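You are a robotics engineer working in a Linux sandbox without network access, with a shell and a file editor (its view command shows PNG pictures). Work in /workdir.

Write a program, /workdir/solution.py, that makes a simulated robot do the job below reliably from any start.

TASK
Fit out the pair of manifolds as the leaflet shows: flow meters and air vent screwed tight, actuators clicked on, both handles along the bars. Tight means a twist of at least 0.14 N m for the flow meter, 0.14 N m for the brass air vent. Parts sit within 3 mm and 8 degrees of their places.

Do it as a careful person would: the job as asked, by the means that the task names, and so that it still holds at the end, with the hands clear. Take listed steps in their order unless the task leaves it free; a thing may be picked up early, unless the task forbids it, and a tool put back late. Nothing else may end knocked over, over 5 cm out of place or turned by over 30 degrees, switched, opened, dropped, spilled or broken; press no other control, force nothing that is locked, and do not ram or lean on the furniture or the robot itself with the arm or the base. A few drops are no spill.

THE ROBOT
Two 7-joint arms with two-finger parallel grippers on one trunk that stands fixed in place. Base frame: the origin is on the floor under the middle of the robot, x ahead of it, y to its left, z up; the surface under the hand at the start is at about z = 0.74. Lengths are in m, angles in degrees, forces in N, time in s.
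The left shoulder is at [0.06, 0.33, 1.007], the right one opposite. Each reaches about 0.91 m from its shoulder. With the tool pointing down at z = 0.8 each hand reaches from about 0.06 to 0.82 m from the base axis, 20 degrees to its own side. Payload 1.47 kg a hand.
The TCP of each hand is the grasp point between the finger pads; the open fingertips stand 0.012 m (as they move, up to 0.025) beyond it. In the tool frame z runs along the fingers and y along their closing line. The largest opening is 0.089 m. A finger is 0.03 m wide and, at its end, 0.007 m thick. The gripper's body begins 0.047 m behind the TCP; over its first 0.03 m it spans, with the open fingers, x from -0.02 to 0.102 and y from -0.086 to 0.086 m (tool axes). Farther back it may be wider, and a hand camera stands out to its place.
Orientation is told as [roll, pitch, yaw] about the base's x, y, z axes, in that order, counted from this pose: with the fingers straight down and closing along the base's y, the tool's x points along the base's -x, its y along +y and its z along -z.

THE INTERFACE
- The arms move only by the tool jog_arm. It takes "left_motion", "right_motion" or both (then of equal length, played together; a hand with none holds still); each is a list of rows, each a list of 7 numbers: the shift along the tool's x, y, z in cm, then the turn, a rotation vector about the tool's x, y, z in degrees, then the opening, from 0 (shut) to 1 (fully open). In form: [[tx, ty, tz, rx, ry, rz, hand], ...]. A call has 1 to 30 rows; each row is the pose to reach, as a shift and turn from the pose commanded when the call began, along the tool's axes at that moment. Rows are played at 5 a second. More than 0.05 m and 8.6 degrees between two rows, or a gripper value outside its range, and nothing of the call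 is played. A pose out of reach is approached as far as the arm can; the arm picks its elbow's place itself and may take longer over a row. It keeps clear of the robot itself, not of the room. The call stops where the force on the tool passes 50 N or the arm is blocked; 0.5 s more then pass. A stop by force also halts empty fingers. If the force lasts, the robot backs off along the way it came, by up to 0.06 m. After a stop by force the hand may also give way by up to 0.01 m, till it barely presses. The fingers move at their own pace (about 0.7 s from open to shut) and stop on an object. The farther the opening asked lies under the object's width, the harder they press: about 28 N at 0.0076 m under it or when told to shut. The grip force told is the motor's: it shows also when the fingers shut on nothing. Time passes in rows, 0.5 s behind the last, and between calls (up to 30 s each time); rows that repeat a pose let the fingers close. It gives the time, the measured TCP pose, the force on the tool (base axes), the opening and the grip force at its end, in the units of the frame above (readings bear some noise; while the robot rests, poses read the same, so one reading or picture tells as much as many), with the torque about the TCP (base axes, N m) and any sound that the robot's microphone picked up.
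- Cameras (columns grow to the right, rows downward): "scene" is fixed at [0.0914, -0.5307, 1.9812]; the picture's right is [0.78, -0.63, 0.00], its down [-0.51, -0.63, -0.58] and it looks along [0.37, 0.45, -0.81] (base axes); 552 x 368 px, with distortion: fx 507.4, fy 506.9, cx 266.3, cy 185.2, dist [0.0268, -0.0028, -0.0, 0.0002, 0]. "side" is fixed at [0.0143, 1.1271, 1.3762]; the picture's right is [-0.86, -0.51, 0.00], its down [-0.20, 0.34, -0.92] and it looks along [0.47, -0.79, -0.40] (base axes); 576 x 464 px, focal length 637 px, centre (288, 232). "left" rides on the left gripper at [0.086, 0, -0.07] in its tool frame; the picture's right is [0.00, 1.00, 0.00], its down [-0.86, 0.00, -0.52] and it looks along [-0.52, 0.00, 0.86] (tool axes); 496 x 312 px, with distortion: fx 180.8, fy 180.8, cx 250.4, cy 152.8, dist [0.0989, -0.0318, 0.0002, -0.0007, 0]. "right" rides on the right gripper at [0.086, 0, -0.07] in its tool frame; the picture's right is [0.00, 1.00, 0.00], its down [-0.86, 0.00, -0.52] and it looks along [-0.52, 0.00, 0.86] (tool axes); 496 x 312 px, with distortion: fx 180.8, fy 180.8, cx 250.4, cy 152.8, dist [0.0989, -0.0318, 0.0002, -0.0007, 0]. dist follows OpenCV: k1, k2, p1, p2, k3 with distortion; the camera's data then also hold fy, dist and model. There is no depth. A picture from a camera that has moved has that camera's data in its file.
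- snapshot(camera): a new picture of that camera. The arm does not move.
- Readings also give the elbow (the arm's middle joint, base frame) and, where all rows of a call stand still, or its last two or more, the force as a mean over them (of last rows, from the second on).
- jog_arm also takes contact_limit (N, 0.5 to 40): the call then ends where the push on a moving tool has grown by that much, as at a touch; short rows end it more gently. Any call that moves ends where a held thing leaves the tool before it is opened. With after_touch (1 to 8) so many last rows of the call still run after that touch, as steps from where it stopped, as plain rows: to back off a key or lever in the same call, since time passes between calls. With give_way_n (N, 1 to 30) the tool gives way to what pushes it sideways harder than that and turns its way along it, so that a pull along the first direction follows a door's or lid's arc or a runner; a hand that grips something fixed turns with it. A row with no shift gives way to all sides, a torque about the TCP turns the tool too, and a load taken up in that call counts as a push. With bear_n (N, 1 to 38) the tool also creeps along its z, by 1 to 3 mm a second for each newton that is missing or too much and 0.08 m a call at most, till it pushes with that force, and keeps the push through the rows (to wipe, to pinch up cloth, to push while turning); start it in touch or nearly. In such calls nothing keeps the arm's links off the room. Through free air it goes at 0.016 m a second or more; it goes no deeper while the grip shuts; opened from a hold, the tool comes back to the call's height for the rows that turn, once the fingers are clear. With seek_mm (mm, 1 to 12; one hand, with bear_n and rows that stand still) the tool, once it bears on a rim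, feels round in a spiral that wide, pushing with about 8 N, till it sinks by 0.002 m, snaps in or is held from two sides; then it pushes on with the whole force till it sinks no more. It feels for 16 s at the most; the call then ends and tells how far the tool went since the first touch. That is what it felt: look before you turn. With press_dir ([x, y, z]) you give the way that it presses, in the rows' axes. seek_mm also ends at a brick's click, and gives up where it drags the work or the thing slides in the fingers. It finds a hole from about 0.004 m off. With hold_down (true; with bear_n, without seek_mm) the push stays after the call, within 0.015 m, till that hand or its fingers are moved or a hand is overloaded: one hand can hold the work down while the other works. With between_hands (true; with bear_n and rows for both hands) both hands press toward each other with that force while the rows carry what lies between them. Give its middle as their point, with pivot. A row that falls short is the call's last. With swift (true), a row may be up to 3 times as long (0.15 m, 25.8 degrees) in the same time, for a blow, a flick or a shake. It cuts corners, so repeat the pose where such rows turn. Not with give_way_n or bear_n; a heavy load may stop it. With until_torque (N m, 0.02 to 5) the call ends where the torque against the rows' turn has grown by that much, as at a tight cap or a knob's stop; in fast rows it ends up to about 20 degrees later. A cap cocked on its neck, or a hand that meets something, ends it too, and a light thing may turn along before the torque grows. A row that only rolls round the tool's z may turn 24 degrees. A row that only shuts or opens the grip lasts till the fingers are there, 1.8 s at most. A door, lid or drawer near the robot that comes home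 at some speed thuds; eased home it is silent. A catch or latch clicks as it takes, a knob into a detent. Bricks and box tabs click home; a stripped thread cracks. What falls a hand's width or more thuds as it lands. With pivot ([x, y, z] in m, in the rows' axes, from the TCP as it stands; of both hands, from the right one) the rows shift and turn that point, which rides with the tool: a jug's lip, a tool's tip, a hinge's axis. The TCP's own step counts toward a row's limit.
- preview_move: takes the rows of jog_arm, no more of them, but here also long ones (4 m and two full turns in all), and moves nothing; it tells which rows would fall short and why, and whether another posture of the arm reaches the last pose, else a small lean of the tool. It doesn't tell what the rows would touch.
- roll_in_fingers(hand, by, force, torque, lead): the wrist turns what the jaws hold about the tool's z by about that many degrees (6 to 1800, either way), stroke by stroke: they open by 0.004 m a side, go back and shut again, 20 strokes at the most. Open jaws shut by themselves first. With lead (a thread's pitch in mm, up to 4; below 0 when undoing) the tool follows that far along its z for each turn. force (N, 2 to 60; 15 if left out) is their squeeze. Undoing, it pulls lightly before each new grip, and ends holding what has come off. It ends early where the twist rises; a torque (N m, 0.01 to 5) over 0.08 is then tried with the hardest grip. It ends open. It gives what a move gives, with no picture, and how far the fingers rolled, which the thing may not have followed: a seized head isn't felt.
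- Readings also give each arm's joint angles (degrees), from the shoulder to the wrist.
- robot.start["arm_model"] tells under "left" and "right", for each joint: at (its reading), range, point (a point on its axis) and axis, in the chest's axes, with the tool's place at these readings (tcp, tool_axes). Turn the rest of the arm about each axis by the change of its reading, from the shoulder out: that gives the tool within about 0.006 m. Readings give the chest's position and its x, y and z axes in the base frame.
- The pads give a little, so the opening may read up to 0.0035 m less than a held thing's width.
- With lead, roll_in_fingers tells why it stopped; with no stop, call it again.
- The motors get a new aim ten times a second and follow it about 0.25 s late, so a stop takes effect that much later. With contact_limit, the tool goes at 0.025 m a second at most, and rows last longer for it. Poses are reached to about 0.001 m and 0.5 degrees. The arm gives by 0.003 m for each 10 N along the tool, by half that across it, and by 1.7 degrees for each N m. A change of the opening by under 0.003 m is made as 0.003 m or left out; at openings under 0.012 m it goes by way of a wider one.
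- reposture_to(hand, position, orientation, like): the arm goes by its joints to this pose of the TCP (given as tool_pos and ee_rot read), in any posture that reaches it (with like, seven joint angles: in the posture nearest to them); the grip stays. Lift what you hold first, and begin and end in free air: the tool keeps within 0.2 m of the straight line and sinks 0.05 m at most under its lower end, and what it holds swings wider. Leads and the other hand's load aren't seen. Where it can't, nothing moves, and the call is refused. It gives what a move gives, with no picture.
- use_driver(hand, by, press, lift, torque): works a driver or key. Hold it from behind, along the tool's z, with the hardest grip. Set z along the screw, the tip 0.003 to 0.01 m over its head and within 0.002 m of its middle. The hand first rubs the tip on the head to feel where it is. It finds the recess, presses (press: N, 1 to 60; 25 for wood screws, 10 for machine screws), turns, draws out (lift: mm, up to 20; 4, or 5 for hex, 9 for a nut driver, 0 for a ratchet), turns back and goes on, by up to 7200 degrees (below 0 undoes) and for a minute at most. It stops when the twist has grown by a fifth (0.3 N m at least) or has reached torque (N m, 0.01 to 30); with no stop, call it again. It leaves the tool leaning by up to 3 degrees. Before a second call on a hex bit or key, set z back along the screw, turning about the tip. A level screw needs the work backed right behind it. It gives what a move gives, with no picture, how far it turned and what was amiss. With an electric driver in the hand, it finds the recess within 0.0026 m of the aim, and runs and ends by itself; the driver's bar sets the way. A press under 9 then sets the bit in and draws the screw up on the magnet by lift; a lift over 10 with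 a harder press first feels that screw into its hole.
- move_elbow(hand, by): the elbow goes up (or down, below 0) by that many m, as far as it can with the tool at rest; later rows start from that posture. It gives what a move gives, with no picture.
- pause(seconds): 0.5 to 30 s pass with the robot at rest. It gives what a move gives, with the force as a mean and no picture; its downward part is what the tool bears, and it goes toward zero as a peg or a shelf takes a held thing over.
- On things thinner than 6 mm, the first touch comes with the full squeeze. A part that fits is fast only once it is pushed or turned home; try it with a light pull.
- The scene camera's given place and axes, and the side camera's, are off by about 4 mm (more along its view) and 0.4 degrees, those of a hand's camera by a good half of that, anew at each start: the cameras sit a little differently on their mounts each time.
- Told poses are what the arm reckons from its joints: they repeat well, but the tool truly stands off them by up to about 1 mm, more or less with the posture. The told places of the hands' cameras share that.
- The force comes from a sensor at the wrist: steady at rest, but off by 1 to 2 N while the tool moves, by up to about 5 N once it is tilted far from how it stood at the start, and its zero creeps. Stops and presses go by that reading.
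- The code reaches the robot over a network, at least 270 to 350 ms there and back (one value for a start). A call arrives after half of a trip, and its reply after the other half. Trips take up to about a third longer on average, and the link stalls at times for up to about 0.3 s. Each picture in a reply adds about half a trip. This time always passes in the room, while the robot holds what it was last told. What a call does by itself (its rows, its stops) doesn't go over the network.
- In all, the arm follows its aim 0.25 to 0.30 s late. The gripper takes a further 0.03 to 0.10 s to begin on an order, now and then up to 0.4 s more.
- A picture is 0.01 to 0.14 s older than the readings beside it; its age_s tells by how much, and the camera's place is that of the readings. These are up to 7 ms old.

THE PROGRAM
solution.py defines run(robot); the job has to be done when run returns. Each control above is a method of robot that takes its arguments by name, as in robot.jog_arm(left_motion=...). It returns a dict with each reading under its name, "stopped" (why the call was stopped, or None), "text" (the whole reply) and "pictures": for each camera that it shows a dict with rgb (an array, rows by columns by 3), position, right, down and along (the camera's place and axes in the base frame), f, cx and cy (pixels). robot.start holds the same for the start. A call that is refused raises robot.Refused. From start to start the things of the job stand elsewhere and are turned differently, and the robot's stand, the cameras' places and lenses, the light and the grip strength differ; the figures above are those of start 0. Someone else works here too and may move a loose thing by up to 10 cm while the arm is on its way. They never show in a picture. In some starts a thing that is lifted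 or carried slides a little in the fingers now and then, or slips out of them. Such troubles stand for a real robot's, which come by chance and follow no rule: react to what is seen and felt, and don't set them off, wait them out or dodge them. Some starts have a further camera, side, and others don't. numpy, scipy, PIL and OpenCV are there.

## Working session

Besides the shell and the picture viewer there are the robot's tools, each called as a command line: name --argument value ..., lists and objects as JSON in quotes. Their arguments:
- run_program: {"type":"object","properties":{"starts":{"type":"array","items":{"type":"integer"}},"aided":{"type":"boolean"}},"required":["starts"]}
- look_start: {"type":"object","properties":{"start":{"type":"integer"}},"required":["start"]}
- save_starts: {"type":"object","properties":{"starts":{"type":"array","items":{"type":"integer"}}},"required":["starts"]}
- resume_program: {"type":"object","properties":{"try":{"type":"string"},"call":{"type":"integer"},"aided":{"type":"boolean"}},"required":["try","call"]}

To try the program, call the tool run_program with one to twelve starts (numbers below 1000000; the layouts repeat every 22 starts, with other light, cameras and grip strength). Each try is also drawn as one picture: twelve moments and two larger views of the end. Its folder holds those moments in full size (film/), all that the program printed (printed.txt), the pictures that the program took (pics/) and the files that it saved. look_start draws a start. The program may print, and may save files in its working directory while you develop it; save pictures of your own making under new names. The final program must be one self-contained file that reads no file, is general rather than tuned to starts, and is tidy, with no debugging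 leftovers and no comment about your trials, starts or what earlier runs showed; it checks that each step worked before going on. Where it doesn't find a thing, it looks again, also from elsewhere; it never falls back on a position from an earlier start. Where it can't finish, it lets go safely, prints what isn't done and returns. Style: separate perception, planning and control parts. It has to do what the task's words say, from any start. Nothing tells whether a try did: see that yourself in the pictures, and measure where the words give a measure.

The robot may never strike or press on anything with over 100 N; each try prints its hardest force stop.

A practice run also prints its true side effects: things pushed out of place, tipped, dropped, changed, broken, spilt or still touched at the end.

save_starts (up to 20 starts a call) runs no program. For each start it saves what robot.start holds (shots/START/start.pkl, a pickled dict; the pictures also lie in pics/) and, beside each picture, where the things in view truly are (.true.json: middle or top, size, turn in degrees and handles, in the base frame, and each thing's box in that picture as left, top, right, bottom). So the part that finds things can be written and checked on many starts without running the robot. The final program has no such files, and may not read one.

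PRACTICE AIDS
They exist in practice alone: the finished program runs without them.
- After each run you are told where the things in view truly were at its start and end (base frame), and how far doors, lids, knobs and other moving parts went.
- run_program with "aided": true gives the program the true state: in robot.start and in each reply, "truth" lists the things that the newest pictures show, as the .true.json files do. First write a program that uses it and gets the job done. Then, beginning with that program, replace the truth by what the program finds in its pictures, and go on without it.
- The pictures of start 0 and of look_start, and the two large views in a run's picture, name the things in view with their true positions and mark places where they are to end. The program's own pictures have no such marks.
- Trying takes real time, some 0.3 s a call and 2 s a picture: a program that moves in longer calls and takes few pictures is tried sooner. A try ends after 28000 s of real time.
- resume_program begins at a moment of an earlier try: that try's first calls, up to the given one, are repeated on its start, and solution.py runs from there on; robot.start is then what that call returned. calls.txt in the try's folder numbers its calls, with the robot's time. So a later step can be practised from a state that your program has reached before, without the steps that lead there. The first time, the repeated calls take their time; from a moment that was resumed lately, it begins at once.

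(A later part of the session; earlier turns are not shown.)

```bash
cd /workdir; cat dev/src/45_plan.py
```

```text
PLAY = 9 * MM
TIGHT, ROOMY, TRAVEL_GAP, FOREARM_GAP = 2 * MM, 10 * MM, 15 * MM, 10 * MM
OVER_PARTS = TABLE_Z + 0.09
HOVER, BERTH_HEIGHT = 25 * MM, 0.09
LOW_WRIST, STEEP = 25, 42
TURN_STEP, FINE_STEP = 15, 5
FIRST_TURN = 45
AWKWARD = 7.0
BERTHS = np.array(list(product(np.arange(0.46, 0.67, 0.05), np.arange(-0.53, 0.58, 0.055), [TABLE_Z])))


class Mishap(Exception):
    """A step cannot be done, or did not go as planned."""


class Impasse(Mishap):
    """A mishap that trying again is unlikely to cure."""


@dataclass(frozen=True)
class Grip:
    """A way to take a resting part, in its ground frame.

    The jaws shut to width over spot, which is as low as the pads may begin.
    spin and lean are the tool's heading and lean, shift is how far ahead of
    spot the pads stand and rise how far above it they begin. doubt is the cost
    of not knowing how the part will turn as the jaws shut.
    """
    width: float
    spot: tuple
    spin: float
    lean: float
    shift: float
    rise: float
    doubt: float = 0.0

    @cached_property
    def tool(self):
        """The tool's pose in the ground frame."""
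        axes, lean, way = attitude(self.spin, self.lean), np.radians(abs(self.lean)), np.copysign(1, self.lean)
        inset = (np.interp(abs(self.lean), (0, 25), (15.5, 8)) * np.cos(lean) - 7 * np.sin(lean)) * MM
        corner = self.spot + turn("z", self.spin) @ [self.shift - way * inset, 0, self.rise]
        return Pose(corner - axes @ [-way * 15.5 * MM, 0, tip_reach(min(self.width, 42 * MM))], axes)

    @property
    def cost(self):
        lean = abs(self.lean) / 20 + max(0, self.lean - STEEP) / 10 + (self.lean < 0) / 2
        return lean + (self.rise + abs(self.shift)) / (8 * MM) + self.doubt


def stances(step, backward, depth):
    """The leans, shifts and rises with which the pads meet a band of some depth."""
    leans = [*product(range(0, 66, min(step, 10))[1:], [0]), *product(backward, (0, 4 * MM, 8 * MM))]
    rises = [rise for rise in np.array([2.5, 7, 13, 20]) * MM if rise < max(depth - 7 * MM, 3 * MM)]
    return [(*lean, rise) for lean, rise in product(leans, rises)]


@lru_cache(maxsize=None)
def grips(rest, step=TURN_STEP):
    """The grips that take a part in a rest squarely, with headings so many degrees apart."""
    kind, width, (low, high), backward = rest.kind, rest.kind.width, rest.kind.band, (-10, -7.5, -5, -2.5, 0)
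    if rest.tilt:
        high = rest.pose.apply(UP * kind.hold)[2]
        width, low, backward = kind.span or width, max(0.0, high - 14 * MM), (-25, -20, -10, 0)
    return [Grip(width, (0, 0, low), spin, *stance)
            for stance in stances(step, backward, high - low) for spin in range(0, 360, step if rest.round else 180)]


def rough_grips(part):
    """Grips from all sides, which pinch a part where it is widest, however it lies."""
    points, found = part.ground.local(part.pose.apply(part.kind.points)), []
    for spin in range(0, 360, TURN_STEP):
        turned = points @ turn("z", spin)
        least, most = turned.min(0), turned.max(0)
        contacts = [turned[np.abs(turned[:, 1] - limit[1]) < 1.5 * MM] for limit in (least, most)]
        start, end = np.max([side.min(0) for side in contacts], 0), np.min([side.max(0) for side in contacts], 0)
        width, low = most[1] - least[1], max(least[2], end[2] - 20 * MM, most[2] - 55 * MM)
        spot = tuple(turn("z", spin) @ [(start[0] + end[0]) / 2, (least[1] + most[1]) / 2, low])
        doubt = 1 + width / (30 * MM) + 6 * max(0.0, start[0] - end[0]) / width
        found += [Grip(width, spot, spin, *stance, doubt) for stance in stances(TURN_STEP, (-10, 0), end[2] - low)]
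    return found


@dataclass(frozen=True)
class Fetch:
    """Which hand takes which part and how, and for what slot; for none if it is only to be put down elsewhere.

    The last back metres of the hand's way run along the fingers.
    """
    hand: str
    part: Part
    grip: Grip
    back: float
    slot: Slot

    @property
    def tool(self):
        return self.part.ground @ self.grip.tool

    @property
    def opening(self):
        return self.grip.width + PLAY

    def load(self, tool):
        """The part as the jaws hold it once they have shut at a pose, squared it and brought it to their middle."""
        held = tool.inverse() @ self.part.pose
        middle = (tool.inverse() @ self.part.ground).apply(self.grip.spot + UP * 10 * MM)
        if self.grip.doubt:
            square = np.zeros(3)
        elif self.part.kind.span:
            across = held.axes[:, 0 if self.part.rest.tilt else 1]
            square = np.cross(across, [0, np.sign(across[1]), 0])
        else:
            square = np.cross(held.axes[:, 2], [0, -held.axes[1, 2], 0])
        held = held.spun(turn_about(np.degrees(square)), middle).moved([0, -middle[1], 0])
        return Load(self.part.kind, held, self.grip.width)

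    def way(self):
        """The tool's poses from the grip to where the fingertips are over all loose parts."""
        drawn = self.tool.moved(-self.back * self.tool.axes[:, 2])
        lowest = drawn.apply(hand_cloud(self.grip.width))[:, 2].min()
        level = max(OVER_PARTS, self.part.body.corners()[:, 2].max() + 15 * MM) + 3 * MM
        return [self.tool, *[drawn] * bool(self.back), drawn.raised(level - lowest)]


@dataclass(frozen=True)
class Load:
    """A part between the jaws, with its pose in the tool frame and the pose at which the camera shows it."""
    kind: Kind
    pose: Pose
    width: float
    shown: Pose = None

    def moved(self, shift):
        return replace(self, pose=self.pose.moved(shift), shown=self.shown.moved(shift))

    @cached_property
    def points(self):
        return self.pose.apply(self.kind.points)

    def key(self):
        """What tells this hold from others."""
        x, _, z = self.pose.axes.T
        return tuple(np.r_[self.pose.at * 10, z, x * bool(self.kind.period)].round(2))

    def landings(self):
        """For each lean, the cost of how the part comes to rest if put down so, and the tool's pose over the spot."""
        for lean in range(-25, 71, 5):
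            tool = Pose(np.zeros(3), attitude(0, lean))
            foot, tips = ((points @ tool.axes[2]).min() for points in (self.points, hand_cloud(self.width)))
            tilt, height = (tool @ self.pose).tilt, -min(foot, tips - 2 * MM)
            rest = self.kind.settles(tilt)
            yield rest / 5 + (abs(lean) + 2 * abs(tilt - rest)) / 20 + (foot + height) / (4 * MM), tool.raised(height)


def cheapest(options, *costs):
    """The option with the least sum of the costs, and that sum. Later costs are reckoned only where they matter."""
    best, least = None, np.inf
    for total, option in sorted(((costs[0](option), option) for option in options), key=lambda pair: pair[0]):
        for cost in costs[1:]:
            if total < least:
                total += cost(option)
        if total < least:
            best, least = option, total
    return best, least


def along(way):
    """Poses close together on a way that only shifts the tool."""
    for start, end in zip(way, way[1:]):
        for shift in np.linspace(0, end.at - start.at, 2 + int(np.linalg.norm(end.at - start.at) / (14 * MM))):
            yield start.moved(shift)


def crowding(room, opening, way):
    """A cost that grows as a hand passes closer to things on a way; infinite if too close."""
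    gap = ROOMY
    for tool in along(way):
        gap = min(gap, room.clearance(hand_cloud(opening), tool))
        if gap < TIGHT:
            return np.inf
    return 5 * ((ROOMY - gap) / (ROOMY - TIGHT)) ** 2


def snagging(room, load, way):
    """Infinite if a load would run into something on its way out of where it rests, and nil if not."""
    gaps = [room.clearance(load.points, tool, 0.0) for tool in along(way)]
    return np.inf if min(gaps) < min(gaps[0], 0) - 1.5 * MM else 0.0


def forearm_gap(reach, room, joints):
    return room.clearance(FOREARM_CLOUD, reach.forearm(joints), TABLE_Z + FOREARM_GAP)


def cramping(reach, room, way):
    """A cost that grows as the forearm comes closer to things on a way down, and as the wrist comes near flipping."""
    if slant(way[0]) < LOW_WRIST and reach.stretch(way[0]) < 0.62:
        return 0.0
    over = reach.postures(reach.home_joints, reach.within(way[-1].raised(0.06)), way[-1])
    down = reach.postures(over[-1], *way[-2::-1])
    gap = min(forearm_gap(reach, room, joints) for joints in down)
    if gap < FOREARM_GAP or not all(map(reach.sound, over + down)):
        return np.inf
    return 2 * ramp(gap, Room.FAR, FOREARM_GAP) + max(ramp(joints[5], 30, 0) * (joints[4] / 35) ** 2 for joints in down)


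class Planner:
    """Chooses hands, grips and ways that the arms can reach and that keep clear of the scene.

    tried are the tool poses of the grips that have been tried for the slot in hand.
    """

    def __init__(self, scene, reaches):
        self.scene, self.reaches, self.tried = scene, reaches, []
        self.fixed = Room(scene.furniture()[:2])

    def room(self, *without):
        return Room(self.scene.bodies(*without)[2:], self.fixed)

    def tries(self, place):
        return sum(np.linalg.norm((tool.at - place)[:2]) < 45 * MM for tool in self.tried)

    def column(self, hand, room, opening, tool, height):
        """The cost of bringing a hand straight down to a pose from a height above it."""
        way, reach = [tool, tool.raised(height)], self.reaches[hand]
        return cheapest([way], lambda _: max(map(reach.strain, way)), partial(crowding, room, opening),
                        partial(cramping, reach, room))[1]

    def seating(self, hand, load, slot, room):
        """The best turn of a held part in its slot, and its cost."""
        rest, lean = (self.scene.manifold @ slot.place).raised(slot.rest), load.pose.inverse().tilt

        @lru_cache(maxsize=None)
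        def cost(angle):
            tool = rest @ Pose.upright(0, 0, 0, angle) @ load.pose.inverse()
            return self.column(hand, room, load.width + PLAY, tool, slot.top - slot.rest + HOVER)

        first_turn = range(0, FIRST_TURN + 1, TURN_STEP) if slot.fastening == "thread" else (0,)
        period = int(load.kind.period) or TURN_STEP
        return cheapest(range(0, 360, period if load.kind.span else TURN_STEP) if lean > 104 else [],
                        lambda angle: (180 - lean) / 20 + AWKWARD * bool(angle % period),
                        lambda angle: max(cost((angle - back) % 360) for back in first_turn))

    def berths(self, reach, room):
        """The free spots of the table that suit an arm best, each with a cost."""
        rings, found = [circle(radius * MM, 15 * MM, 15 * MM) for radius in (20, 45, 80, 120, 160)], []
        for spot in BERTHS[BERTHS[:, 1] * reach.side > -0.1]:
            taken = [room.clearance(ring, Pose(spot)) < 20 * MM for ring in rings]
            if not any(taken[:2]) and self.scene.margin(spot) > 0.12:
                offside = np.linalg.norm((spot - reach.shoulder)[:2] - [0.54, 0])
                found.append((sum(taken) + self.tries(spot) + 8 * offside, spot))
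        return sorted(found, key=lambda berth: berth[0])[:12]

    def berthing(self, hand, load, room):
        """The tool's pose at which to put a held part down on a free spot, and its cost.

        The part should stand there, or else lie across the arm's direction.
        """
        reach, options = self.reaches[hand], []
        berths = self.berths(reach, room)
        for (cost, tool), aside in product(load.landings(), range(-90, 91, 30)):
            cost += abs(aside) / 90 + 3 * (Pose.upright(0, 0, 0, aside) @ tool @ load.pose).axes[0, 2] ** 2
            options += [(cost + more - berths[0][0], Pose.upright(*spot, reach.azimuth(spot) + aside) @ tool)
                        for more, spot in berths]
        best, cost = cheapest(options, lambda option: option[0],
                              lambda option: self.column(hand, room, load.width + PLAY, option[1], BERTH_HEIGHT))
        return best and best[1], cost

    def choices(self, part, slot, step):
        """The ways to take a part. Rough grips will do only if it is to be put down again."""
        ways = (grips(part.rest, step) if part.settled else []) + ([] if slot else rough_grips(part))
        backs = (0, 45 * MM) if part.ground.at[2] < TABLE_Z + 2 * MM else (0,)
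        return [Fetch(hand, part, grip, back, slot) for hand, reach in self.reaches.items()
                if np.linalg.norm(part.pose.at - reach.shoulder) < 0.95
                for grip, back in product(ways, backs) if grip.lean > 0 or not back]

    def best_fetch(self, parts, slot, ignored=()):
        """The best way to take one of some parts, to go straight into a slot or else to be put down."""
        rooms, known = lru_cache(maxsize=None)(lambda part: self.room(part, *ignored)), {}

        def delivery(fetch):
            load = fetch.load(fetch.tool)
            key = (fetch.hand, *load.key())
            if key not in known and slot:
                known[key] = self.seating(fetch.hand, load, slot, rooms(slot.base and slot.base.part))[1]
            elif key not in known:
                known[key] = min(cost for cost, _ in load.landings())
            return known[key]

        def berth(fetch):
            return 0.0 if slot else self.berthing(fetch.hand, fetch.load(fetch.tool), rooms(None))[1] - delivery(fetch)

        for step in (TURN_STEP, FINE_STEP):
            best, cost = cheapest(
                [fetch for part in parts for fetch in self.choices(part, slot, step)],
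                lambda f: f.grip.cost + bool(f.back) / 2 + (f.part.pose.at[1] * self.reaches[f.hand].side < -0.1),
                lambda f: self.reaches[f.hand].strain(f.tool),
                lambda f: 3.0 * sum(f.tool.near(tool, 10 * MM, 18) for tool in self.tried),
                lambda f: np.inf if rooms(f.part).clearance(hand_cloud(f.opening), f.tool) < TIGHT else 0.0,
                delivery,
                lambda f: self.reaches[f.hand].strain(f.way()[-1]) / 10,
                lambda f: crowding(rooms(f.part), f.opening, f.way()),
                lambda f: snagging(rooms(f.part), f.load(f.tool), f.way()),
                lambda f: cramping(self.reaches[f.hand], rooms(f.part), f.way()),
                berth)
            if cost < AWKWARD or (best and not slot):
                break
        return best

    def fetch(self, slot, parts):
        """What to take next for a slot: one of some parts, or else a loose part that is in their way, or None.

        A part that has often been tried where it is will rather be put down elsewhere first.
        """
        stubborn = [part for part in parts if self.tries(part.centre) > 2]
        for some, goal in (([part for part in parts if part not in stubborn], slot), (parts, None), (stubborn, slot)):
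            if fetch := self.best_fetch(some, goal):
                return fetch
        for goal in (slot, None):
            if fetch := self.best_fetch(parts, goal, self.scene.loose):
                others = [part for part in self.scene.loose if part is not fetch.part]
                blocking = [part for part in others if self.blocks(Room([part.body]), fetch)]
                if clearing := self.best_fetch(blocking, None):
                    return clearing
        return None

    def blocks(self, room, fetch):
        way = fetch.way()
        return np.isinf(crowding(room, fetch.opening, way) + cramping(self.reaches[fetch.hand], room, way))

    def stance(self, slot, busy):
        """The hand, the tool's pose and the clockwise sweep with which to screw a part in."""
        room, rest = self.room(slot.part), (self.scene.manifold @ slot.place).raised(slot.rest)

        @lru_cache(maxsize=None)
        def cost(hand, grip):
            return self.column(hand, room, slot.kind.width + PLAY, rest @ grip.tool, 0.06)

        def sweep_cost(option):
            hand, grip, sweep = option
            spins = range(grip.spin - sweep, grip.spin + 1, TURN_STEP)
            return max(cost(hand, replace(grip, spin=spin % 360)) for spin in spins)

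        options = product(self.reaches, grips(slot.kind.rests[0]), (45, 60, 75, 90, 105))
        best, _ = cheapest(options, lambda o: (o[0] != busy) + o[1].cost + 400 / o[2], sweep_cost)
        if best is None:
            raise Mishap(f"there is no room to turn the {slot.name}")
        return best[0], rest @ best[1].tool, best[2]

    def pressing(self, part, busy):
        """The hand and the tool's pose with which the shut fingertips rest on a part's top."""
        room = self.room(part)
        top = np.array([*part.pose.at[:2], part.body.corners()[:, 2].max()])

        def tool(heading, lean):
            axes = attitude(heading, lean)
            return Pose(top - axes @ [-15.5 * MM * (lean > 0), 0, tip_reach(0)], axes)

        best, _ = cheapest(product(self.reaches, range(0, 360, TURN_STEP), (0, 10, 20, 30)),
                           lambda o: (o[0] != busy) + o[2] / 8,
                           lambda o: self.column(o[0], room, 0.0, tool(*o[1:]), HOVER))
        if best is None:
            raise Mishap(f"there is no room to press on the {part.kind.name}")
        return best[0], tool(*best[1:])

    def viewpoint(self, hand, target, aside, lean, distance):
        """A free pose from which a hand's camera sees a target, with its heading turned aside from the arm's."""
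        reach, room = self.reaches[hand], self.room()
        for share, back in product((1, 0.5, 0), np.arange(0, 0.3, 0.02)):
            axes = attitude(reach.azimuth(target) + aside, share * lean)
            tool = reach.within(Pose(target - axes @ CAMERA.apply([0, 0, distance]), axes))
            pose = reach.inward(tool, back).raised(back / 3)
            if reach.strain(pose) < np.inf and room.clearance(hand_cloud(OPEN), pose, OVER_PARTS) > TRAVEL_GAP + 4 * MM:
                return pose
        raise Mishap("there is no room to look from")

    def route(self, hand, joints, start, goal, cloud):
        """Corners of a free way between two poses: straight up, across and straight down.

        A way that keeps the posture sound goes before one that does not.
        """
        reach, room, unsound = self.reaches[hand], self.room(), []

        def free(a, b, gap, floor):
            return all(reach.strain(pose, 4 * MM) < np.inf and room.clearance(cloud, pose, floor) > gap
                       for pose in reach.glide(a, b, 15 * MM))

        for level, detour in product(np.arange(0.85, 1.12, 0.03), (0.0, 0.08, 0.16)):
            out, over = (reach.within(end.raised(level - end.at[2])) if end.at[2] < level - MM else end
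                         for end in (start, goal))
            middle = reach.glide(out, over, 5 * MM)
            across = [out, *[reach.within(reach.inward(middle[len(middle) // 2], detour))] * bool(detour), over]
            if not (all(free(a, b, TRAVEL_GAP, OVER_PARTS) for a, b in zip([out, *across], across))
                    and all(free(end, above, 0.5 * MM, TABLE_Z) for end, above in ((start, out), (goal, over)))):
                continue
            corners = [corner for corner in across if corner is not start and corner is not goal] + [goal]
            postures = reach.postures(joints, *corners)
            if min(forearm_gap(reach, room, posture) for posture in postures) > FOREARM_GAP / 2:
                if all(map(reach.sound, postures)):
                    return corners
                unsound.append(corners)
        if not unsound:
            raise Mishap("there is no free way")
        return unsound[0]
```

```bash
cd /workdir; cat /tmp/k9.py; echo ------; cat /tmp/k10.py; echo -----; cat dev/build.py; cat dev/spy.py
```

```text
import sys; sys.argv=['x']
exec(open('/workdir/dev/fuzz.py').read())
from collections import Counter
CASES=[('029_start51',2406,'actuator 1'),('029_start54',471,'air vent'),('029_start57',166,'flow meter 2'),('029_start53',616,'lock ring 1'),('029_start57',448,'lock ring 2'),('029_start52',654,'lock ring 3'),('029_start53',131,'flow meter 2')]
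def load(run,n,name):
    st=pickle.load(open(f'runs/{run}/state_{n}.pkl','rb')); S=unplain(st['scene']); slots=leaflet()
    for s,(done,k) in zip(slots,st['slots']): s.done,s.part=done,None if k is None else S.fitted[k]
    sl=[s for s in slots if s.name==name][0]; P=[p for p in S.loose if p.stray and p.kind is sl.kind][-1]
    return S,sl,P
COL={'wood':(120,170,210),'pale':(220,220,220),'brass':(40,160,200),'red':(40,40,200),'blue':(200,80,30),'dark':(50,50,50),None:(150,150,150),'clear':(230,230,200)}
def top(S,P,extra=(),size=400,half=0.13):
    xs=np.linspace(half,-half,size); eye=P.centre+np.array([-0.0,0,3.0])
    g=np.stack([*np.meshgrid(P.centre[0]+xs,P.centre[1]+xs,indexing='ij'),np.full((size,size),TABLE_Z)],-1).reshape(-1,3); d=g-eye
    depth=np.ones(len(g)); im=np.full((len(g),3),110.)
    for b in [*S.bodies(),*extra]:
        for pc in b.pieces():
            t=pc.hits(eye,d)[0]; m=t<depth; depth[m]=t[m]; im[m]=np.array(COL[pc.solids[0].colour])*(0.7+2*(1-t[m])*3.02)[:,None]
    im=np.clip(im,0,255).astype(np.uint8).reshape(size,size,3).copy()
    for q in P.pose.apply(P.kind.points): cv2.circle(im,(int((half-(q[1]-P.centre[1]))/2/half*size),int((half-(q[0]-P.centre[0]))/2/half*size)),1,(0,255,0),-1)
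    return im
if __name__=='__main__':
  ims=[]
  for c in CASES:
    S,sl,P=load(*c); PL=Planner(S,RE); room=PL.room(P); why=Counter(); best=(-1,None)
    for f in PL.choices(P,None,15):
        r=RE[f.hand]
        if r.strain(f.tool)==np.inf: why['strain']+=1; continue
        g=room.clearance(hand_cloud(f.opening),f.tool)
        if g>best[0] and g!=0: best=(g,f)
        if g<TIGHT: why['grip gap']+=1; continue
        if r.strain(f.way()[-1])==np.inf: why['strain up']+=1; continue
        if crowding(room,f.opening,f.way())==np.inf: why['way']+=1; continue
        if snagging(room,f.load(f.tool),f.way())==np.inf: why['snag']+=1; continue
        if cramping(r,room,f.way())==np.inf: why['cramp']+=1; continue
        why['berth' if PL.berthing(f.hand,f.load(f.tool),PL.room())[1]==np.inf else 'ok']+=1
    print(c,P.settled,dict(why),'best gap %.1f'%(best[0]*1000),best[1] and best[1].grip)
    ims.append(top(S,P))
  sheet(ims,4)
------
__name__='x'; exec(open('/tmp/k9.py').read())
S,sl,P=load(*CASES[2]); PL=Planner(S,RE); room=PL.room(P); print(S.manifold.at,S.rack.at)
for h in RE: print(h,[(round(c,1),(s[:2]*1000).round().astype(int).tolist()) for c,s in PL.berths(RE[h],PL.room())])
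k=0
for f in PL.choices(P,None,15):
    r=RE[f.hand]
    if r.strain(f.tool)<np.inf and room.clearance(hand_cloud(f.opening),f.tool)>0.008 and k<6:
        k+=1; L=f.load(f.tool); print(f.hand,f.grip.lean,f.grip.spin,[(round(c,1),round(slant(t)),round(t.at[2]*1000)) for c,t in sorted(L.landings(),key=lambda x:x[0])[:3]])
-----
"""build.py final | dev [state.pkl] [only=a,b] [extra=file]"""
import sys,glob,base64
src=''.join(open(f).read() for f in sorted(glob.glob('/workdir/dev/src/*.py')))
if sys.argv[1]!='final':
    st=[a for a in sys.argv[2:] if a.endswith('.pkl')]; only=[a[5:].split(',') for a in sys.argv[2:] if a.startswith('only=')]
    src+=open('/workdir/dev/plain.py').read()
    src+='import base64\nRESUME = '+(f'_pk.loads(base64.b64decode({base64.b64encode(open(st[0],"rb").read())!r}))' if st else 'None')+f'\nONLY = {only[0] if only else None}\n'
    src+=open('/workdir/dev/spy.py').read()
    for a in sys.argv[2:]:
        if a.startswith('extra='): src+=open(a[6:]).read()
open('/workdir/solution.py','w').write(src); compile(src,'solution.py','exec'); print(len(src.split('\n')),'lines')
_S = {'n': RESUME['n'] if RESUME else 0, 't': 0, 'truth': [], 'depth': 0, 'job': None, 'real': _time.time()}
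_log = open('log.txt', 'w', buffering=1); _rec = open('rec.pkl', 'wb')
_print = print
def _say(*a): _print(' ' * _S['depth'] + ' '.join(str(x) for x in a), file=_log)
def print(*a):
    if str(a[0]).startswith(('Trouble', 'A look')): _say('PRINT', *a)
    else: _print(*a)
def _mm(v, d=1): return '[' + ' '.join(f'{x*1000:.{d}f}' for x in np.ravel(v)) + ']'
def _att(p):
    s, h = swing_and_heading(p.axes); return f'h{h:.0f} l{np.linalg.norm(s):.0f}'
_call = Link.call
def _spy_call(self, control, **kw):
    try: r = _call(self, control, **kw)
    except Mishap as e: _say('REFUSED', control, e); raise
    _S['n'] += 1; _S['t'] = self.readings['time']
    if control == 'snapshot':
        _S['truth'] = r.get('truth', []); _say(f"#{_S['n']} snapshot {kw['camera']}"); return r
    h = kw.get('hand') or ('left' if 'left_motion' in kw else 'right'); L = self.readings
    rows = kw.get(h + '_motion', [])
    ex = [l for l in r['text'].split('\n') if not l.startswith(('left_', 'right_', 'chest', 'time', 'stops so far')) and 'joints allow' not in l]
    ex = ' | '.join(ex).split('; the commanded')[0].replace('the force on the tool changed by as much as was asked', 'TOUCH').replace('the torque grew by the amount asked', 'TORQUE')
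    T = Pose(np.array(L[h + '_tool_pos']), Rotation.from_euler('xyz', L[h + '_ee_rot'], degrees=True).as_matrix() @ TOOL_DOWN)
    _say(f"#{_S['n']} t{L['time']:.0f} {h[0]} {control[:3]}{len(rows)}", *[f'{k[:3]}={v}' for k, v in kw.items() if k in ('contact_limit', 'until_torque', 'bear_n')], _mm(T.at), _att(T),
         'F', L[h + '_ft_force'], 'Tz', L[h + '_wrist_torque'][2], f"o{L[h + '_opening']*1000:.1f}", 'J' + ','.join(f'{q:.0f}' for q in L[h + '_joint angles']) if control != 'jog_arm' or len(rows) > 5 else '', ex[:200])
    return r
Link.call = _spy_call
_vinit = View.__init__
def _spy_view(self, picture, opening, calibration):
    _vinit(self, picture, opening, calibration)
    self._pic = {k: v for k, v in picture.items() if k != 'rgb'}; self._opening = opening
View.__init__ = _spy_view
_look = Arm.look
def _spy_look(self):
    v = _look(self); v._file = f"{_S['n']:03d}_{self.hand}.png"; return v
Arm.look = _spy_look
_TN = {'lock ring': 'red lock ring', 'actuator': 'valve actuator', 'red handle': 'red butterfly handle', 'blue handle': 'blue butterfly handle'}
def _true(kind, pose):
    ts = [t for t in _S['truth'] if t['name'] == _TN.get(kind.name, kind.name)]
    if not ts: return f'tilt ?/{pose.tilt:.0f}'
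    mid = pose.apply([0, 0, kind.points[:, 2].max() / 2])
    t = min(ts, key=lambda t: np.linalg.norm(t['centre'] - mid))
    return f"true-est {_mm([*(t['centre'] - mid)[:2], t['foot_top_z'][0] - pose.apply(kind.points)[:, 2].min()])} tilt {t['tilt']}/{pose.tilt:.1f} yaw {t['yaw']:.0f}/{pose.yaw:.0f}"
_refine = refine
def refine(*a, **k):
    r = _refine(*a, **k); _S['share'] = r[1]; return r
def _record(name, describe, owner=None):
    f = getattr(owner, name) if owner else globals()[name]
    def g(*a, **k):
        before = plain(a); t = _time.process_time(); r = f(*a, **k)
        _pk.dump((name, _S['n'], before, plain(r), _S['truth']), _rec); _rec.flush()
        _say('*', name, describe(r, *a), f'({_time.process_time() - t:.1f}s)')
        return r
    if owner: setattr(owner, name, g)
    else: globals()[name] = g
def _d(a, b): return f'd{_mm(b.at - a.at, 2)} r{np.round(turn_vector(b.axes @ a.axes.T), 1)}'
_record('sight_resting', lambda r, v, p, o: f"{p.kind.name} {_d(p.pose, r) if r else None} sh{_S['share']:.2f} {_true(p.kind, r or p.pose)}")
_record('sight_slot', lambda r, v, s, sl, *c: f"{_d(s.manifold @ sl.place, r @ sl.place)} sh{_S['share']:.2f}")
_record('sight_fitted', lambda r, v, p, o: f"{r and _mm(r.at - p.pose.at)} dial {r and wrap(r.yaw - p.pose.yaw):.3} {_true(p.kind, p.pose)}" if r else f"None {_true(p.kind, p.pose)}")
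_record('sight_height', lambda r, v, b, s, o: f"{r and _d(b.pose, r)} {_true([k for k in KINDS if k.solids is b.solids][0], b.pose)}")
_record('calibrate', lambda r, V, p: f"{_mm(r[0].at)} yaw {r[0].yaw:.2f} sh{r[1]:.2f} mount {np.round(V[-1].calibration.mount / MOUNT_UNITS, 2)}")
_strays = lambda s, looks: ' '.join(f'<{p.kind.name} {_mm(p.centre, 0)}{" unsettled" * (not p.settled)} {_true(p.kind, p.pose)}>' for p in s.loose if p.stray and p.seen in looks)
_record('update', lambda r, s, v: f"missing { {k.name: s.missing(k) for k in KINDS if s.missing(k)} } " + _strays(s, [s.looks]), Scene)
_record('leads', lambda r, s, v: ' '.join(_mm(p, 0) for p in r), Scene)
_record('locate', lambda r, s, V, p: f"{_mm(p, 0)} missing {len(s.lacking())} " + _strays(s, [0, s.looks]), Scene)
def _trace(owner, name, describe=lambda *a: '', result=None):
    f = getattr(owner, name)
    def g(self, *a, **k):
        if not result: _say('>', name, describe(*a))
        if name == 'fetch' and not a[1]: return None
        _S['depth'] += 1; t = _time.process_time()
        try: r = f(self, *a, **k)
        except Mishap as e: _say('!', name, e); raise
        finally: _S['depth'] -= 1
        if result: _say('*', name, result(r), f'({_time.process_time() - t:.1f}s)')
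        return r
    setattr(owner, name, g)
for _n in ('take', 'seat', 'screw', 'click', 'park', 'set_down', 'search'): _trace(Job, _n)
_trace(Arm, 'snug')
_seated = Arm.excess
def _spy_seated(self, rest):
    e = round((self.tool.apply(self.load.pose.at)[2] - rest.at[2]) * 1000, 1)
    if e != _S.get('excess'): _say('* excess', e)
    _S['excess'] = e; return _seated(self, rest)
Arm.excess = _spy_seated
for _n in ('work_in', 'lift_off'): _trace(Arm, _n)
_trace(Planner, 'fetch', result=lambda f: f and f"{f.hand} {f.part.kind.name} {_mm(f.part.pose.at)} tilt{f.part.pose.tilt:.0f} lean{f.grip.lean} spin{f.grip.spin} rise{f.grip.rise*1000:.0f} shift{f.grip.shift*1000:.0f} back{f.back*1000:.0f}" + ' ROUGH' * bool(f.grip.doubt) + ' STAGE' * (f.slot is None))
_trace(Planner, 'berthing', result=lambda r: r[0] and f"{_mm(r[0].at, 0)} {_att(r[0])}") if 0 else None
_trace(Planner, 'stance', result=lambda r: f"{r[0]} {_att(r[1])} sweep{r[2]}")
_fill = Job.fill
def _spy_fill(self, slot):
    _say(f"===== {slot.name} n{_S['n']} t{_S['t']:.0f} real{_time.time() - _S['real']:.0f}")
    st = {'model': {k: _S['start'][k] for k in ('arm_model', 'chest position', 'chest axes')}, 'n': _S['n'], 'scene': plain(self.scene), 'busy': self.busy,
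          'slots': [(s.done, self.scene.fitted.index(s.part) if s.part else None) for s in self.slots],
          'arms': {h: (a.calibration.mount, a.calibration.table, a.width, None) for h, a in self.arms.items()}}
    _pk.dump(st, open(f"state_{_S['n']}.pkl", 'wb'))
    return _fill(self, slot)
Job.fill = _spy_fill
if RESUME:
    def _restore(self):
        self.scene = unplain(RESUME['scene']); self.busy = RESUME['busy']
        for s, (done, k) in zip(self.slots, RESUME['slots']): s.done, s.part = done, None if k is None else self.scene.fitted[k]
        for h, (m, t, w, l) in RESUME['arms'].items():
            a = self.arms[h]; a.calibration.mount, a.calibration.table, a.width, a.load = m, t, w, unplain(l)
        self.planner = Planner(self.scene, {h: a.reach for h, a in self.arms.items()})
    Job.find_manifold = _restore
    _linit = Link.__init__
    def _spy_linit(self, robot):
        _linit(self, robot); self.readings.update(RESUME['model'])
        if 'left_tool_pos' not in self.readings: self.readings.update(robot.pause(seconds=0.5)); _S['n'] += 1
    Link.__init__ = _spy_linit
if ONLY:
    _leaflet = leaflet
    _work = Job.work
    def _spy_work(self):
        fm = self.find_manifold
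        def g(): fm(); self.slots = [s for s in self.slots if any(o in s.name for o in ONLY)]
        self.find_manifold = g; return _work(self)
    Job.work = _spy_work
_run = run
def run(robot):
    _S['start'] = RESUME['model'] if RESUME else robot.start
    try: _run(robot)
    finally: print(f"calls {_S['n']} sim {_S['t']:.0f} s real {_time.time() - _S['real']:.0f} s cpu {_time.process_time():.0f} s")
```

```bash
cd /workdir; cat dev/src/60_job.py
```

```text
# ======================================================================
# The job
# ======================================================================

ATTEMPTS = 12
WOUND = 70
CLOSE = 0.22
SLIDES = np.arange(5, -43, -2.5)
FIRST_LOOKS = ((0.56, 0.10, 15), (0.52, -0.05, 30), (0.52, 0.22, 0))
MANIFOLD_LOOKS = ((0, 25, 0.30), (-70, 0, 0.22), (0, 15, 0.21), (90, 0, 0.22))
CLOSE_LOOKS = ((-65, 0), (0, 28), (65, 0))
TABLE_SPOTS = ((0.72, -0.32), (0.55, -0.30), (0.75, 0.30), (0.76, 0.50), (0.55, 0.50), (0.52, 0.25))
MORE_SPOTS = ((0.45, 0.10), (0.42, 0.62), (0.70, 0.65), (0.85, 0.40), (0.66, 0.10),
              (0.42, -0.45), (0.68, -0.48), (0.85, -0.38), (0.45, -0.12), (0.66, -0.10))


class Job:
    """Works through the leaflet's steps, with one arm at a time."""

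    def __init__(self, robot):
        self.link = Link(robot)
        self.arms = {hand: Arm(self.link, hand) for hand in ("right", "left")}
        self.slots = leaflet()
        self.scene = self.planner = self.busy = None

    # Getting about

    def use(self, hand, afresh=False):
        """An empty arm in a plain posture, with the other one out of its way."""
        arm = self.arms[hand]
        if afresh or self.busy != hand or slant(arm.aim) > STEEP or np.abs(arm.joints[[2, 4]]).max() > WOUND:
            self.park()
        self.busy = hand
        return arm

    def park(self):
        """Bring the busy arm home; straight up and then by its joints if it cannot glide there."""
        if self.busy:
            arm = self.arms[self.busy]
            if self.attempt(self.travel, arm, arm.reach.home):
                arm.move(arm.reach.within(arm.aim.raised(arm.reach.home.at[2] - arm.aim.at[2])))
            arm.go_home()
            self.busy = None

    def travel(self, arm, goal, width=None):
        """Bring a hand over everything to a pose. The fingers narrow before the way and widen after it."""
        width = arm.width if width is None else width
        arm.width = min(arm.width, width)
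        cloud = np.vstack([hand_cloud(arm.load.width), arm.load.points]) if arm.load else hand_cloud(arm.width)
        for corner in self.planner.route(arm.hand, arm.joints, arm.aim, goal, cloud):
            arm.move(corner)
        if width > arm.width:
            arm.set_fingers(width)

    # Looking

    def find_manifold(self):
        """Find the manifold, and learn from it how each camera sits on its hand."""
        for arm in self.arms.values():
            arm.go_home()
        arm = self.use("right")
        for x, y, heading in FIRST_LOOKS:
            arm.move(Pose(np.array([x, -y, 1.04]), attitude(heading, 25)))
            views = [arm.look()]
            arm.calibration.table = table_colour(views)
            pose, score = spot_manifold(views[0])
            if score > 0.3:
                break
        else:
            raise Mishap("the manifold is not to be seen")
        self.scene = Scene(pose)
        self.planner = Planner(self.scene, {hand: arm.reach for hand, arm in self.arms.items()})
        for hand, arm in self.arms.items():
            side = arm.reach.side
            for aside, lean, distance in MANIFOLD_LOOKS[hand == "right":]:
                target = self.scene.manifold.apply([0, side * 0.05, 0.09])
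                self.travel(self.use(hand), self.planner.viewpoint(hand, target, side * aside, lean, distance))
                views.append(arm.look())
                if arm.calibration.table is None:
                    arm.calibration.table = table_colour(views[-1:])
            self.scene.manifold, share = calibrate(views, self.scene.manifold)
            if share < 0.3:
                raise Mishap("the manifold's outlines do not fit")
            self.planner = Planner(self.scene, self.planner.reaches)
            self.survey(spot for spot in TABLE_SPOTS if spot[1] * side > 0)
        self.survey(MORE_SPOTS, enough=lambda: not self.scene.lacking())

    def look_at(self, target, aside, lean, distance):
        """A view of a point from the hand on its side; from where that hand is if it cannot get there."""
        arm = self.use("left" if target[1] > 0 else "right")
        try:
            self.travel(arm, self.planner.viewpoint(arm.hand, target, aside, lean, distance), OPEN)
        except Mishap as mishap:
            print(f"A look is left out: {mishap}")
        return arm.look()

    def review(self, view, aside=0):
        """Take in a view, and look from three sides at whatever in it may be a part that has gone astray."""
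        scene = self.scene
        scene.update(view)
        for place in scene.leads(view) if scene.upset else ():
            if scene.lacking() and all(np.linalg.norm(place - other) > 25 * MM for other in scene.checked):
                scene.locate([self.look_at(place, aside + more, lean, 0.19) for more, lean in CLOSE_LOOKS], place)

    def survey(self, spots, aside=0, enough=lambda: False):
        """Look at spots of the table from above, one after the other, until enough has been found."""
        for x, y in spots:
            if enough():
                return
            away = min(np.linalg.norm(arm.reach.shoulder[:2] - [x, y]) for arm in self.arms.values())
            lean = np.interp(away, (0.3, 0.48, 0.66, 0.85), (0, 28, 28, STEEP - 1))
            self.review(self.look_at(np.array([x, y, TABLE_Z]), aside, lean, 0.31), aside)

    def search(self, kind, place, asides=(0,)):
        """Look for the missing parts of a kind, standing or fallen: at a place, and then farther and farther off."""
        def found():
            return self.scene.missing(kind) <= 0

        place = tuple(place[:2])
        spots = sorted(TABLE_SPOTS + MORE_SPOTS,
                       key=lambda spot: (spot[1] * place[1] < 0, np.linalg.norm(np.subtract(spot, place))))
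        for aside in asides:
            self.scene.upset, self.scene.checked = True, []
            self.survey([place], aside, found)
            if not found():
                self.review(self.look_at(np.array([*place, TABLE_Z]), aside + 50, 0, 0.24), aside)
            self.survey(spots, aside, found)

    def find(self, slot):
        """The loose parts that will do for a slot; only the one that is on it, if one is. Look if none is known."""
        def known():
            return [part for part in self.scene.loose if part.kind is slot.kind]

        place = (self.scene.manifold @ slot.place).at
        if not known():
            self.search(slot.kind, place, (0, 40, -40))
        if not known():
            raise Impasse(f"no {slot.kind.name} is to be seen")
        return [part for part in known() if np.linalg.norm(part.pose.at - place) < 30 * MM] or known()

    def watch(self, arm):
        """Look at what an arm holds and allow for how far it has slid. Returns the view."""
        view, load = arm.look(), arm.load
        before = view.tool @ load.shown
        now = sight_height(view, Body(load.kind.solids, before), SLIDES, self.scene.bodies())
        if now is None:
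            raise Mishap(f"the {load.kind.name} is not seen where it was held")
        if abs(now.at[2] - before.at[2]) > 1.5 * MM:
            arm.load = load.moved(view.tool.axes.T @ UP * (now.at[2] - before.at[2]))
        return view

    # Taking a part

    def face(self, slot):
        """Bring a hand over what is to be taken next for a slot, once that has been looked at from close by.

        Strays go first, since they get harder to reach as the manifold fills.
        """
        for tries in range(ATTEMPTS):
            parts = self.find(slot)
            fetch = (self.planner.fetch(slot, [part for part in parts if part.stray])
                     or self.planner.fetch(slot, [part for part in parts if not part.stray]))
            if fetch is None:
                self.survey([part.pose.at[:2] for part in parts], (30, -30)[self.scene.looks % 2])
                raise Impasse(f"there is no way to take the {slot.kind.name}")
            arm, above = self.arms[fetch.hand], fetch.way()[-1]
            ready = self.busy == fetch.hand and abs(arm.width - fetch.opening) < MM and arm.aim.near(above, 12 * MM, 10)
            if tries and ready:
                return arm, fetch
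            try:
                self.travel(self.use(fetch.hand, fetch.grip.lean > STEEP), above, fetch.opening)
            except Mishap:
                self.planner.tried.append(fetch.tool)
                raise
            if tries and fetch.part.seen == self.scene.looks and fetch.part.range < CLOSE:
                return arm, fetch
            self.review(arm.look())
        raise Impasse(f"the {slot.kind.name} is not where it seems to be")

    def take(self, arm, fetch):
        """Pick up a part from above it."""
        part, way = fetch.part, fetch.way()[1:]
        self.planner.tried.append(fetch.tool)
        self.scene.loose.remove(part)
        try:
            arm.load = self.grasp(arm, fetch)
            if part.stray:
                arm.approach(way[0], HARDEST_PULL)
            self.withdraw(arm, way)
        except Shifted:
            self.withdraw(arm, way)
            if fetch.slot:
                self.watch(arm)
        except Mishap:
            arm.load = None
            arm.set_fingers(fetch.opening)
            self.withdraw(arm, way)
            self.search(part.kind, part.pose.at)
            raise

    def grasp(self, arm, fetch):
        """Go down to a part and shut the fingers on it. Returns it as their load."""
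        part, way, others = fetch.part, fetch.way(), self.scene.bodies()
        arm.move(way[-1])
        for pose in way[-2::-1]:
            arm.approach(pose)
        if fetch.slot is None:
            arm.set_fingers(0)
            if arm.opening < 3 * MM:
                raise Mishap(f"the fingers have missed the {part.kind.name}")
            return replace(fetch.load(arm.tool), width=arm.opening)
        pose = sight_resting(arm.look(), part, others)
        if pose is None:
            raise Mishap(f"the {part.kind.name} is not between the fingers")
        part.pose = pose
        arm.move(fetch.tool)
        arm.set_fingers(0)
        load, view = fetch.load(arm.tool), arm.look()
        shown = sight_height(view, Body(part.kind.solids, arm.tool @ load.pose), (0,), others)
        if shown is None or not arm.holds(load.width):
            raise Mishap(f"the fingers have no proper hold of the {part.kind.name}")
        return replace(load, width=arm.opening, shown=view.tool.inverse() @ shown)

    def withdraw(self, arm, way):
        """Leave a place among things by those poses of a way that lie above the hand."""
        for pose in way:
            if pose.at[2] > arm.aim.at[2] + MM:
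                arm.move(pose, 12 * MM)

    def set_down(self, arm):
        """Put what an arm holds on a free spot of the table."""
        tool, _ = self.planner.berthing(arm.hand, arm.load, self.planner.room())
        if tool is None:
            raise Mishap(f"there is no room to put the {arm.load.kind.name} down")
        self.travel(arm, tool.raised(BERTH_HEIGHT))
        self.let_go(arm)

    def let_go(self, arm):
        """Lower what an arm holds until it touches or the fingers are down, let go and see how it comes to rest."""
        above, load = arm.aim, arm.load
        foot, tips = (above.apply(points)[:, 2].min() - TABLE_Z for points in (load.points, hand_cloud(load.width)))
        try:
            if not arm.feel(above.raised(15 * MM - min(foot, tips)), BUMP, 6 * MM):
                arm.feel(above.raised(2 * MM - tips))
        finally:
            arm.release()
            arm.play([arm.aim] * 5)
            arm.rise_to(above)
        self.search(load.kind, above.at)

    # Putting it in its place

    def seat(self, arm, slot):
        """Put the part that an arm holds into its slot and let go of it. Returns the part as it is then seen."""
        resting = (self.scene.manifold @ slot.place).raised(slot.rest)
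        try:
            self.insert(arm, slot)
        except Lost as lost:
            if np.linalg.norm(lost.place[:2] - resting.at[:2]) > 40 * MM:
                raise
        pose = sight_fitted(arm.look(), Part(slot.kind, resting), self.scene.bodies())
        if pose is None:
            raise Lost(slot.kind, resting.at, "is not seen in its place")
        self.scene.loose.append(Part(slot.kind, pose))
        return self.scene.loose[-1]

    def insert(self, arm, slot):
        angle, _ = self.planner.seating(arm.hand, arm.load, slot, self.planner.room(slot.base and slot.base.part))
        if angle is None:
            raise Mishap(f"there is no room to fit the {slot.name}")
        turned = slot.place @ Pose.upright(0, 0, 0, angle)
        hover = (self.scene.manifold @ turned).raised(slot.top + HOVER) @ arm.load.pose.inverse()
        try:
            self.travel(arm, hover)
        except Shifted:
            self.watch(arm)
            self.insert(arm, slot)
            return
        try:
            rest = self.sink(arm, slot, turned, hover)
            if slot.fastening == "thread":
                arm.play(arc(arm.aim.raised(-MM), rest.at, 0, FIRST_TURN))
            arm.release()
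        finally:
            arm.rise_to(hover)

    def sink(self, arm, slot, turned, hover):
        """Sight a slot and lower the held part until it is in or holds fast. Returns the part's pose there."""
        for _ in range(3):
            arm.move(hover, 12 * MM)
            view = self.watch(arm)
            manifold = sight_slot(view, self.scene, slot, Body(slot.kind.solids, view.tool @ arm.load.pose))
            rest = (manifold @ turned).raised(slot.rest)
            if arm.lower(rest, slot):
                if arm.excess(rest) > slot.leeway:
                    self.watch(arm)
                if arm.excess(rest) > slot.leeway:
                    arm.work_in(rest, slot)
                if arm.excess(rest) < slot.leeway or self.link.snapped or not arm.lift_off():
                    return rest
        raise Mishap(f"the {slot.name} does not go in")

    def screw(self, slot):
        hand, tool, sweep = self.planner.stance(slot, self.busy)
        arm, width = self.use(hand), slot.kind.width + PLAY
        self.travel(arm, tool.raised(0.045), width)
        axis = (sight_slot(arm.look(), self.scene, slot) @ slot.place).at
        tool = tool.moved(axis - (self.scene.manifold @ slot.place).at)
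        arm.move(tool.raised(0.045))
        try:
            arm.approach(tool)
            arm.screw(tool, axis, sweep, slot.kind)
        finally:
            arm.set_fingers(width)
            arm.rise_to(tool.raised(0.06))

    def click(self, slot):
        hand, tool = self.planner.pressing(slot.part, self.busy)
        arm = self.use(hand)
        self.travel(arm, tool.raised(HOVER), 0.0)
        arm.move(tool.raised(8 * MM))
        if arm.feel(tool.raised(-5 * MM)):
            arm.press()
        arm.rise_to(tool.raised(HOVER))
        if not self.link.snapped:
            raise Mishap(f"the {slot.name} did not click")

    def fill(self, slot):
        """Fetch, seat and fasten one part, going on from where an earlier attempt ended."""
        if slot.part is None:
            part = self.find(slot)[0]
            if not self.scene.sits(part, slot):
                arm, fetch = self.face(slot)
                self.take(arm, fetch)
                if fetch.slot is None:
                    return
                part = self.seat(arm, slot)
            if not self.scene.sits(part, slot):
                raise Mishap(f"the {slot.name} does not sit right")
            slot.part, part.pose = part, (self.scene.manifold @ slot.place).raised(slot.rest)
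            self.scene.loose.remove(part)
            self.scene.fitted.append(part)
        if slot.fastening == "thread":
            self.screw(slot)
        if slot.fastening == "click" and not self.link.snapped:
            self.click(slot)
        slot.part.pose, slot.done = self.scene.manifold @ slot.place, True

    def attempt(self, step, *arguments):
        """Try a step. If it goes wrong, say so, look for what is lost and return the mishap."""
        try:
            step(*arguments)
        except Mishap as mishap:
            print(f"Trouble: {mishap}")
            if isinstance(mishap, Lost):
                self.attempt(self.search, mishap.kind, mishap.place)
            return mishap
        return None

    def empty_hands(self):
        """Put down what a hand still holds: on a free spot if that can be done, or else on what lies under it."""
        for arm, step in product(self.arms.values(), (self.set_down, self.set_down, self.let_go)):
            if arm.load:
                self.attempt(step, arm)

    def work(self):
        self.find_manifold()
        for slot in self.slots:
            patience, self.link.snapped, self.planner.tried = ATTEMPTS, False, []
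            while patience > 0 and not slot.done and (slot.base is None or slot.base.done):
                patience -= ATTEMPTS / 2 if isinstance(self.attempt(self.fill, slot), Impasse) else 1
                self.empty_hands()
        self.park()


def run(robot):
    job = Job(robot)
    job.attempt(job.work)
    undone = [slot.name for slot in job.slots if not slot.done]
    print("Not done: " + ", ".join(undone) if undone else "All parts are fitted.")
```

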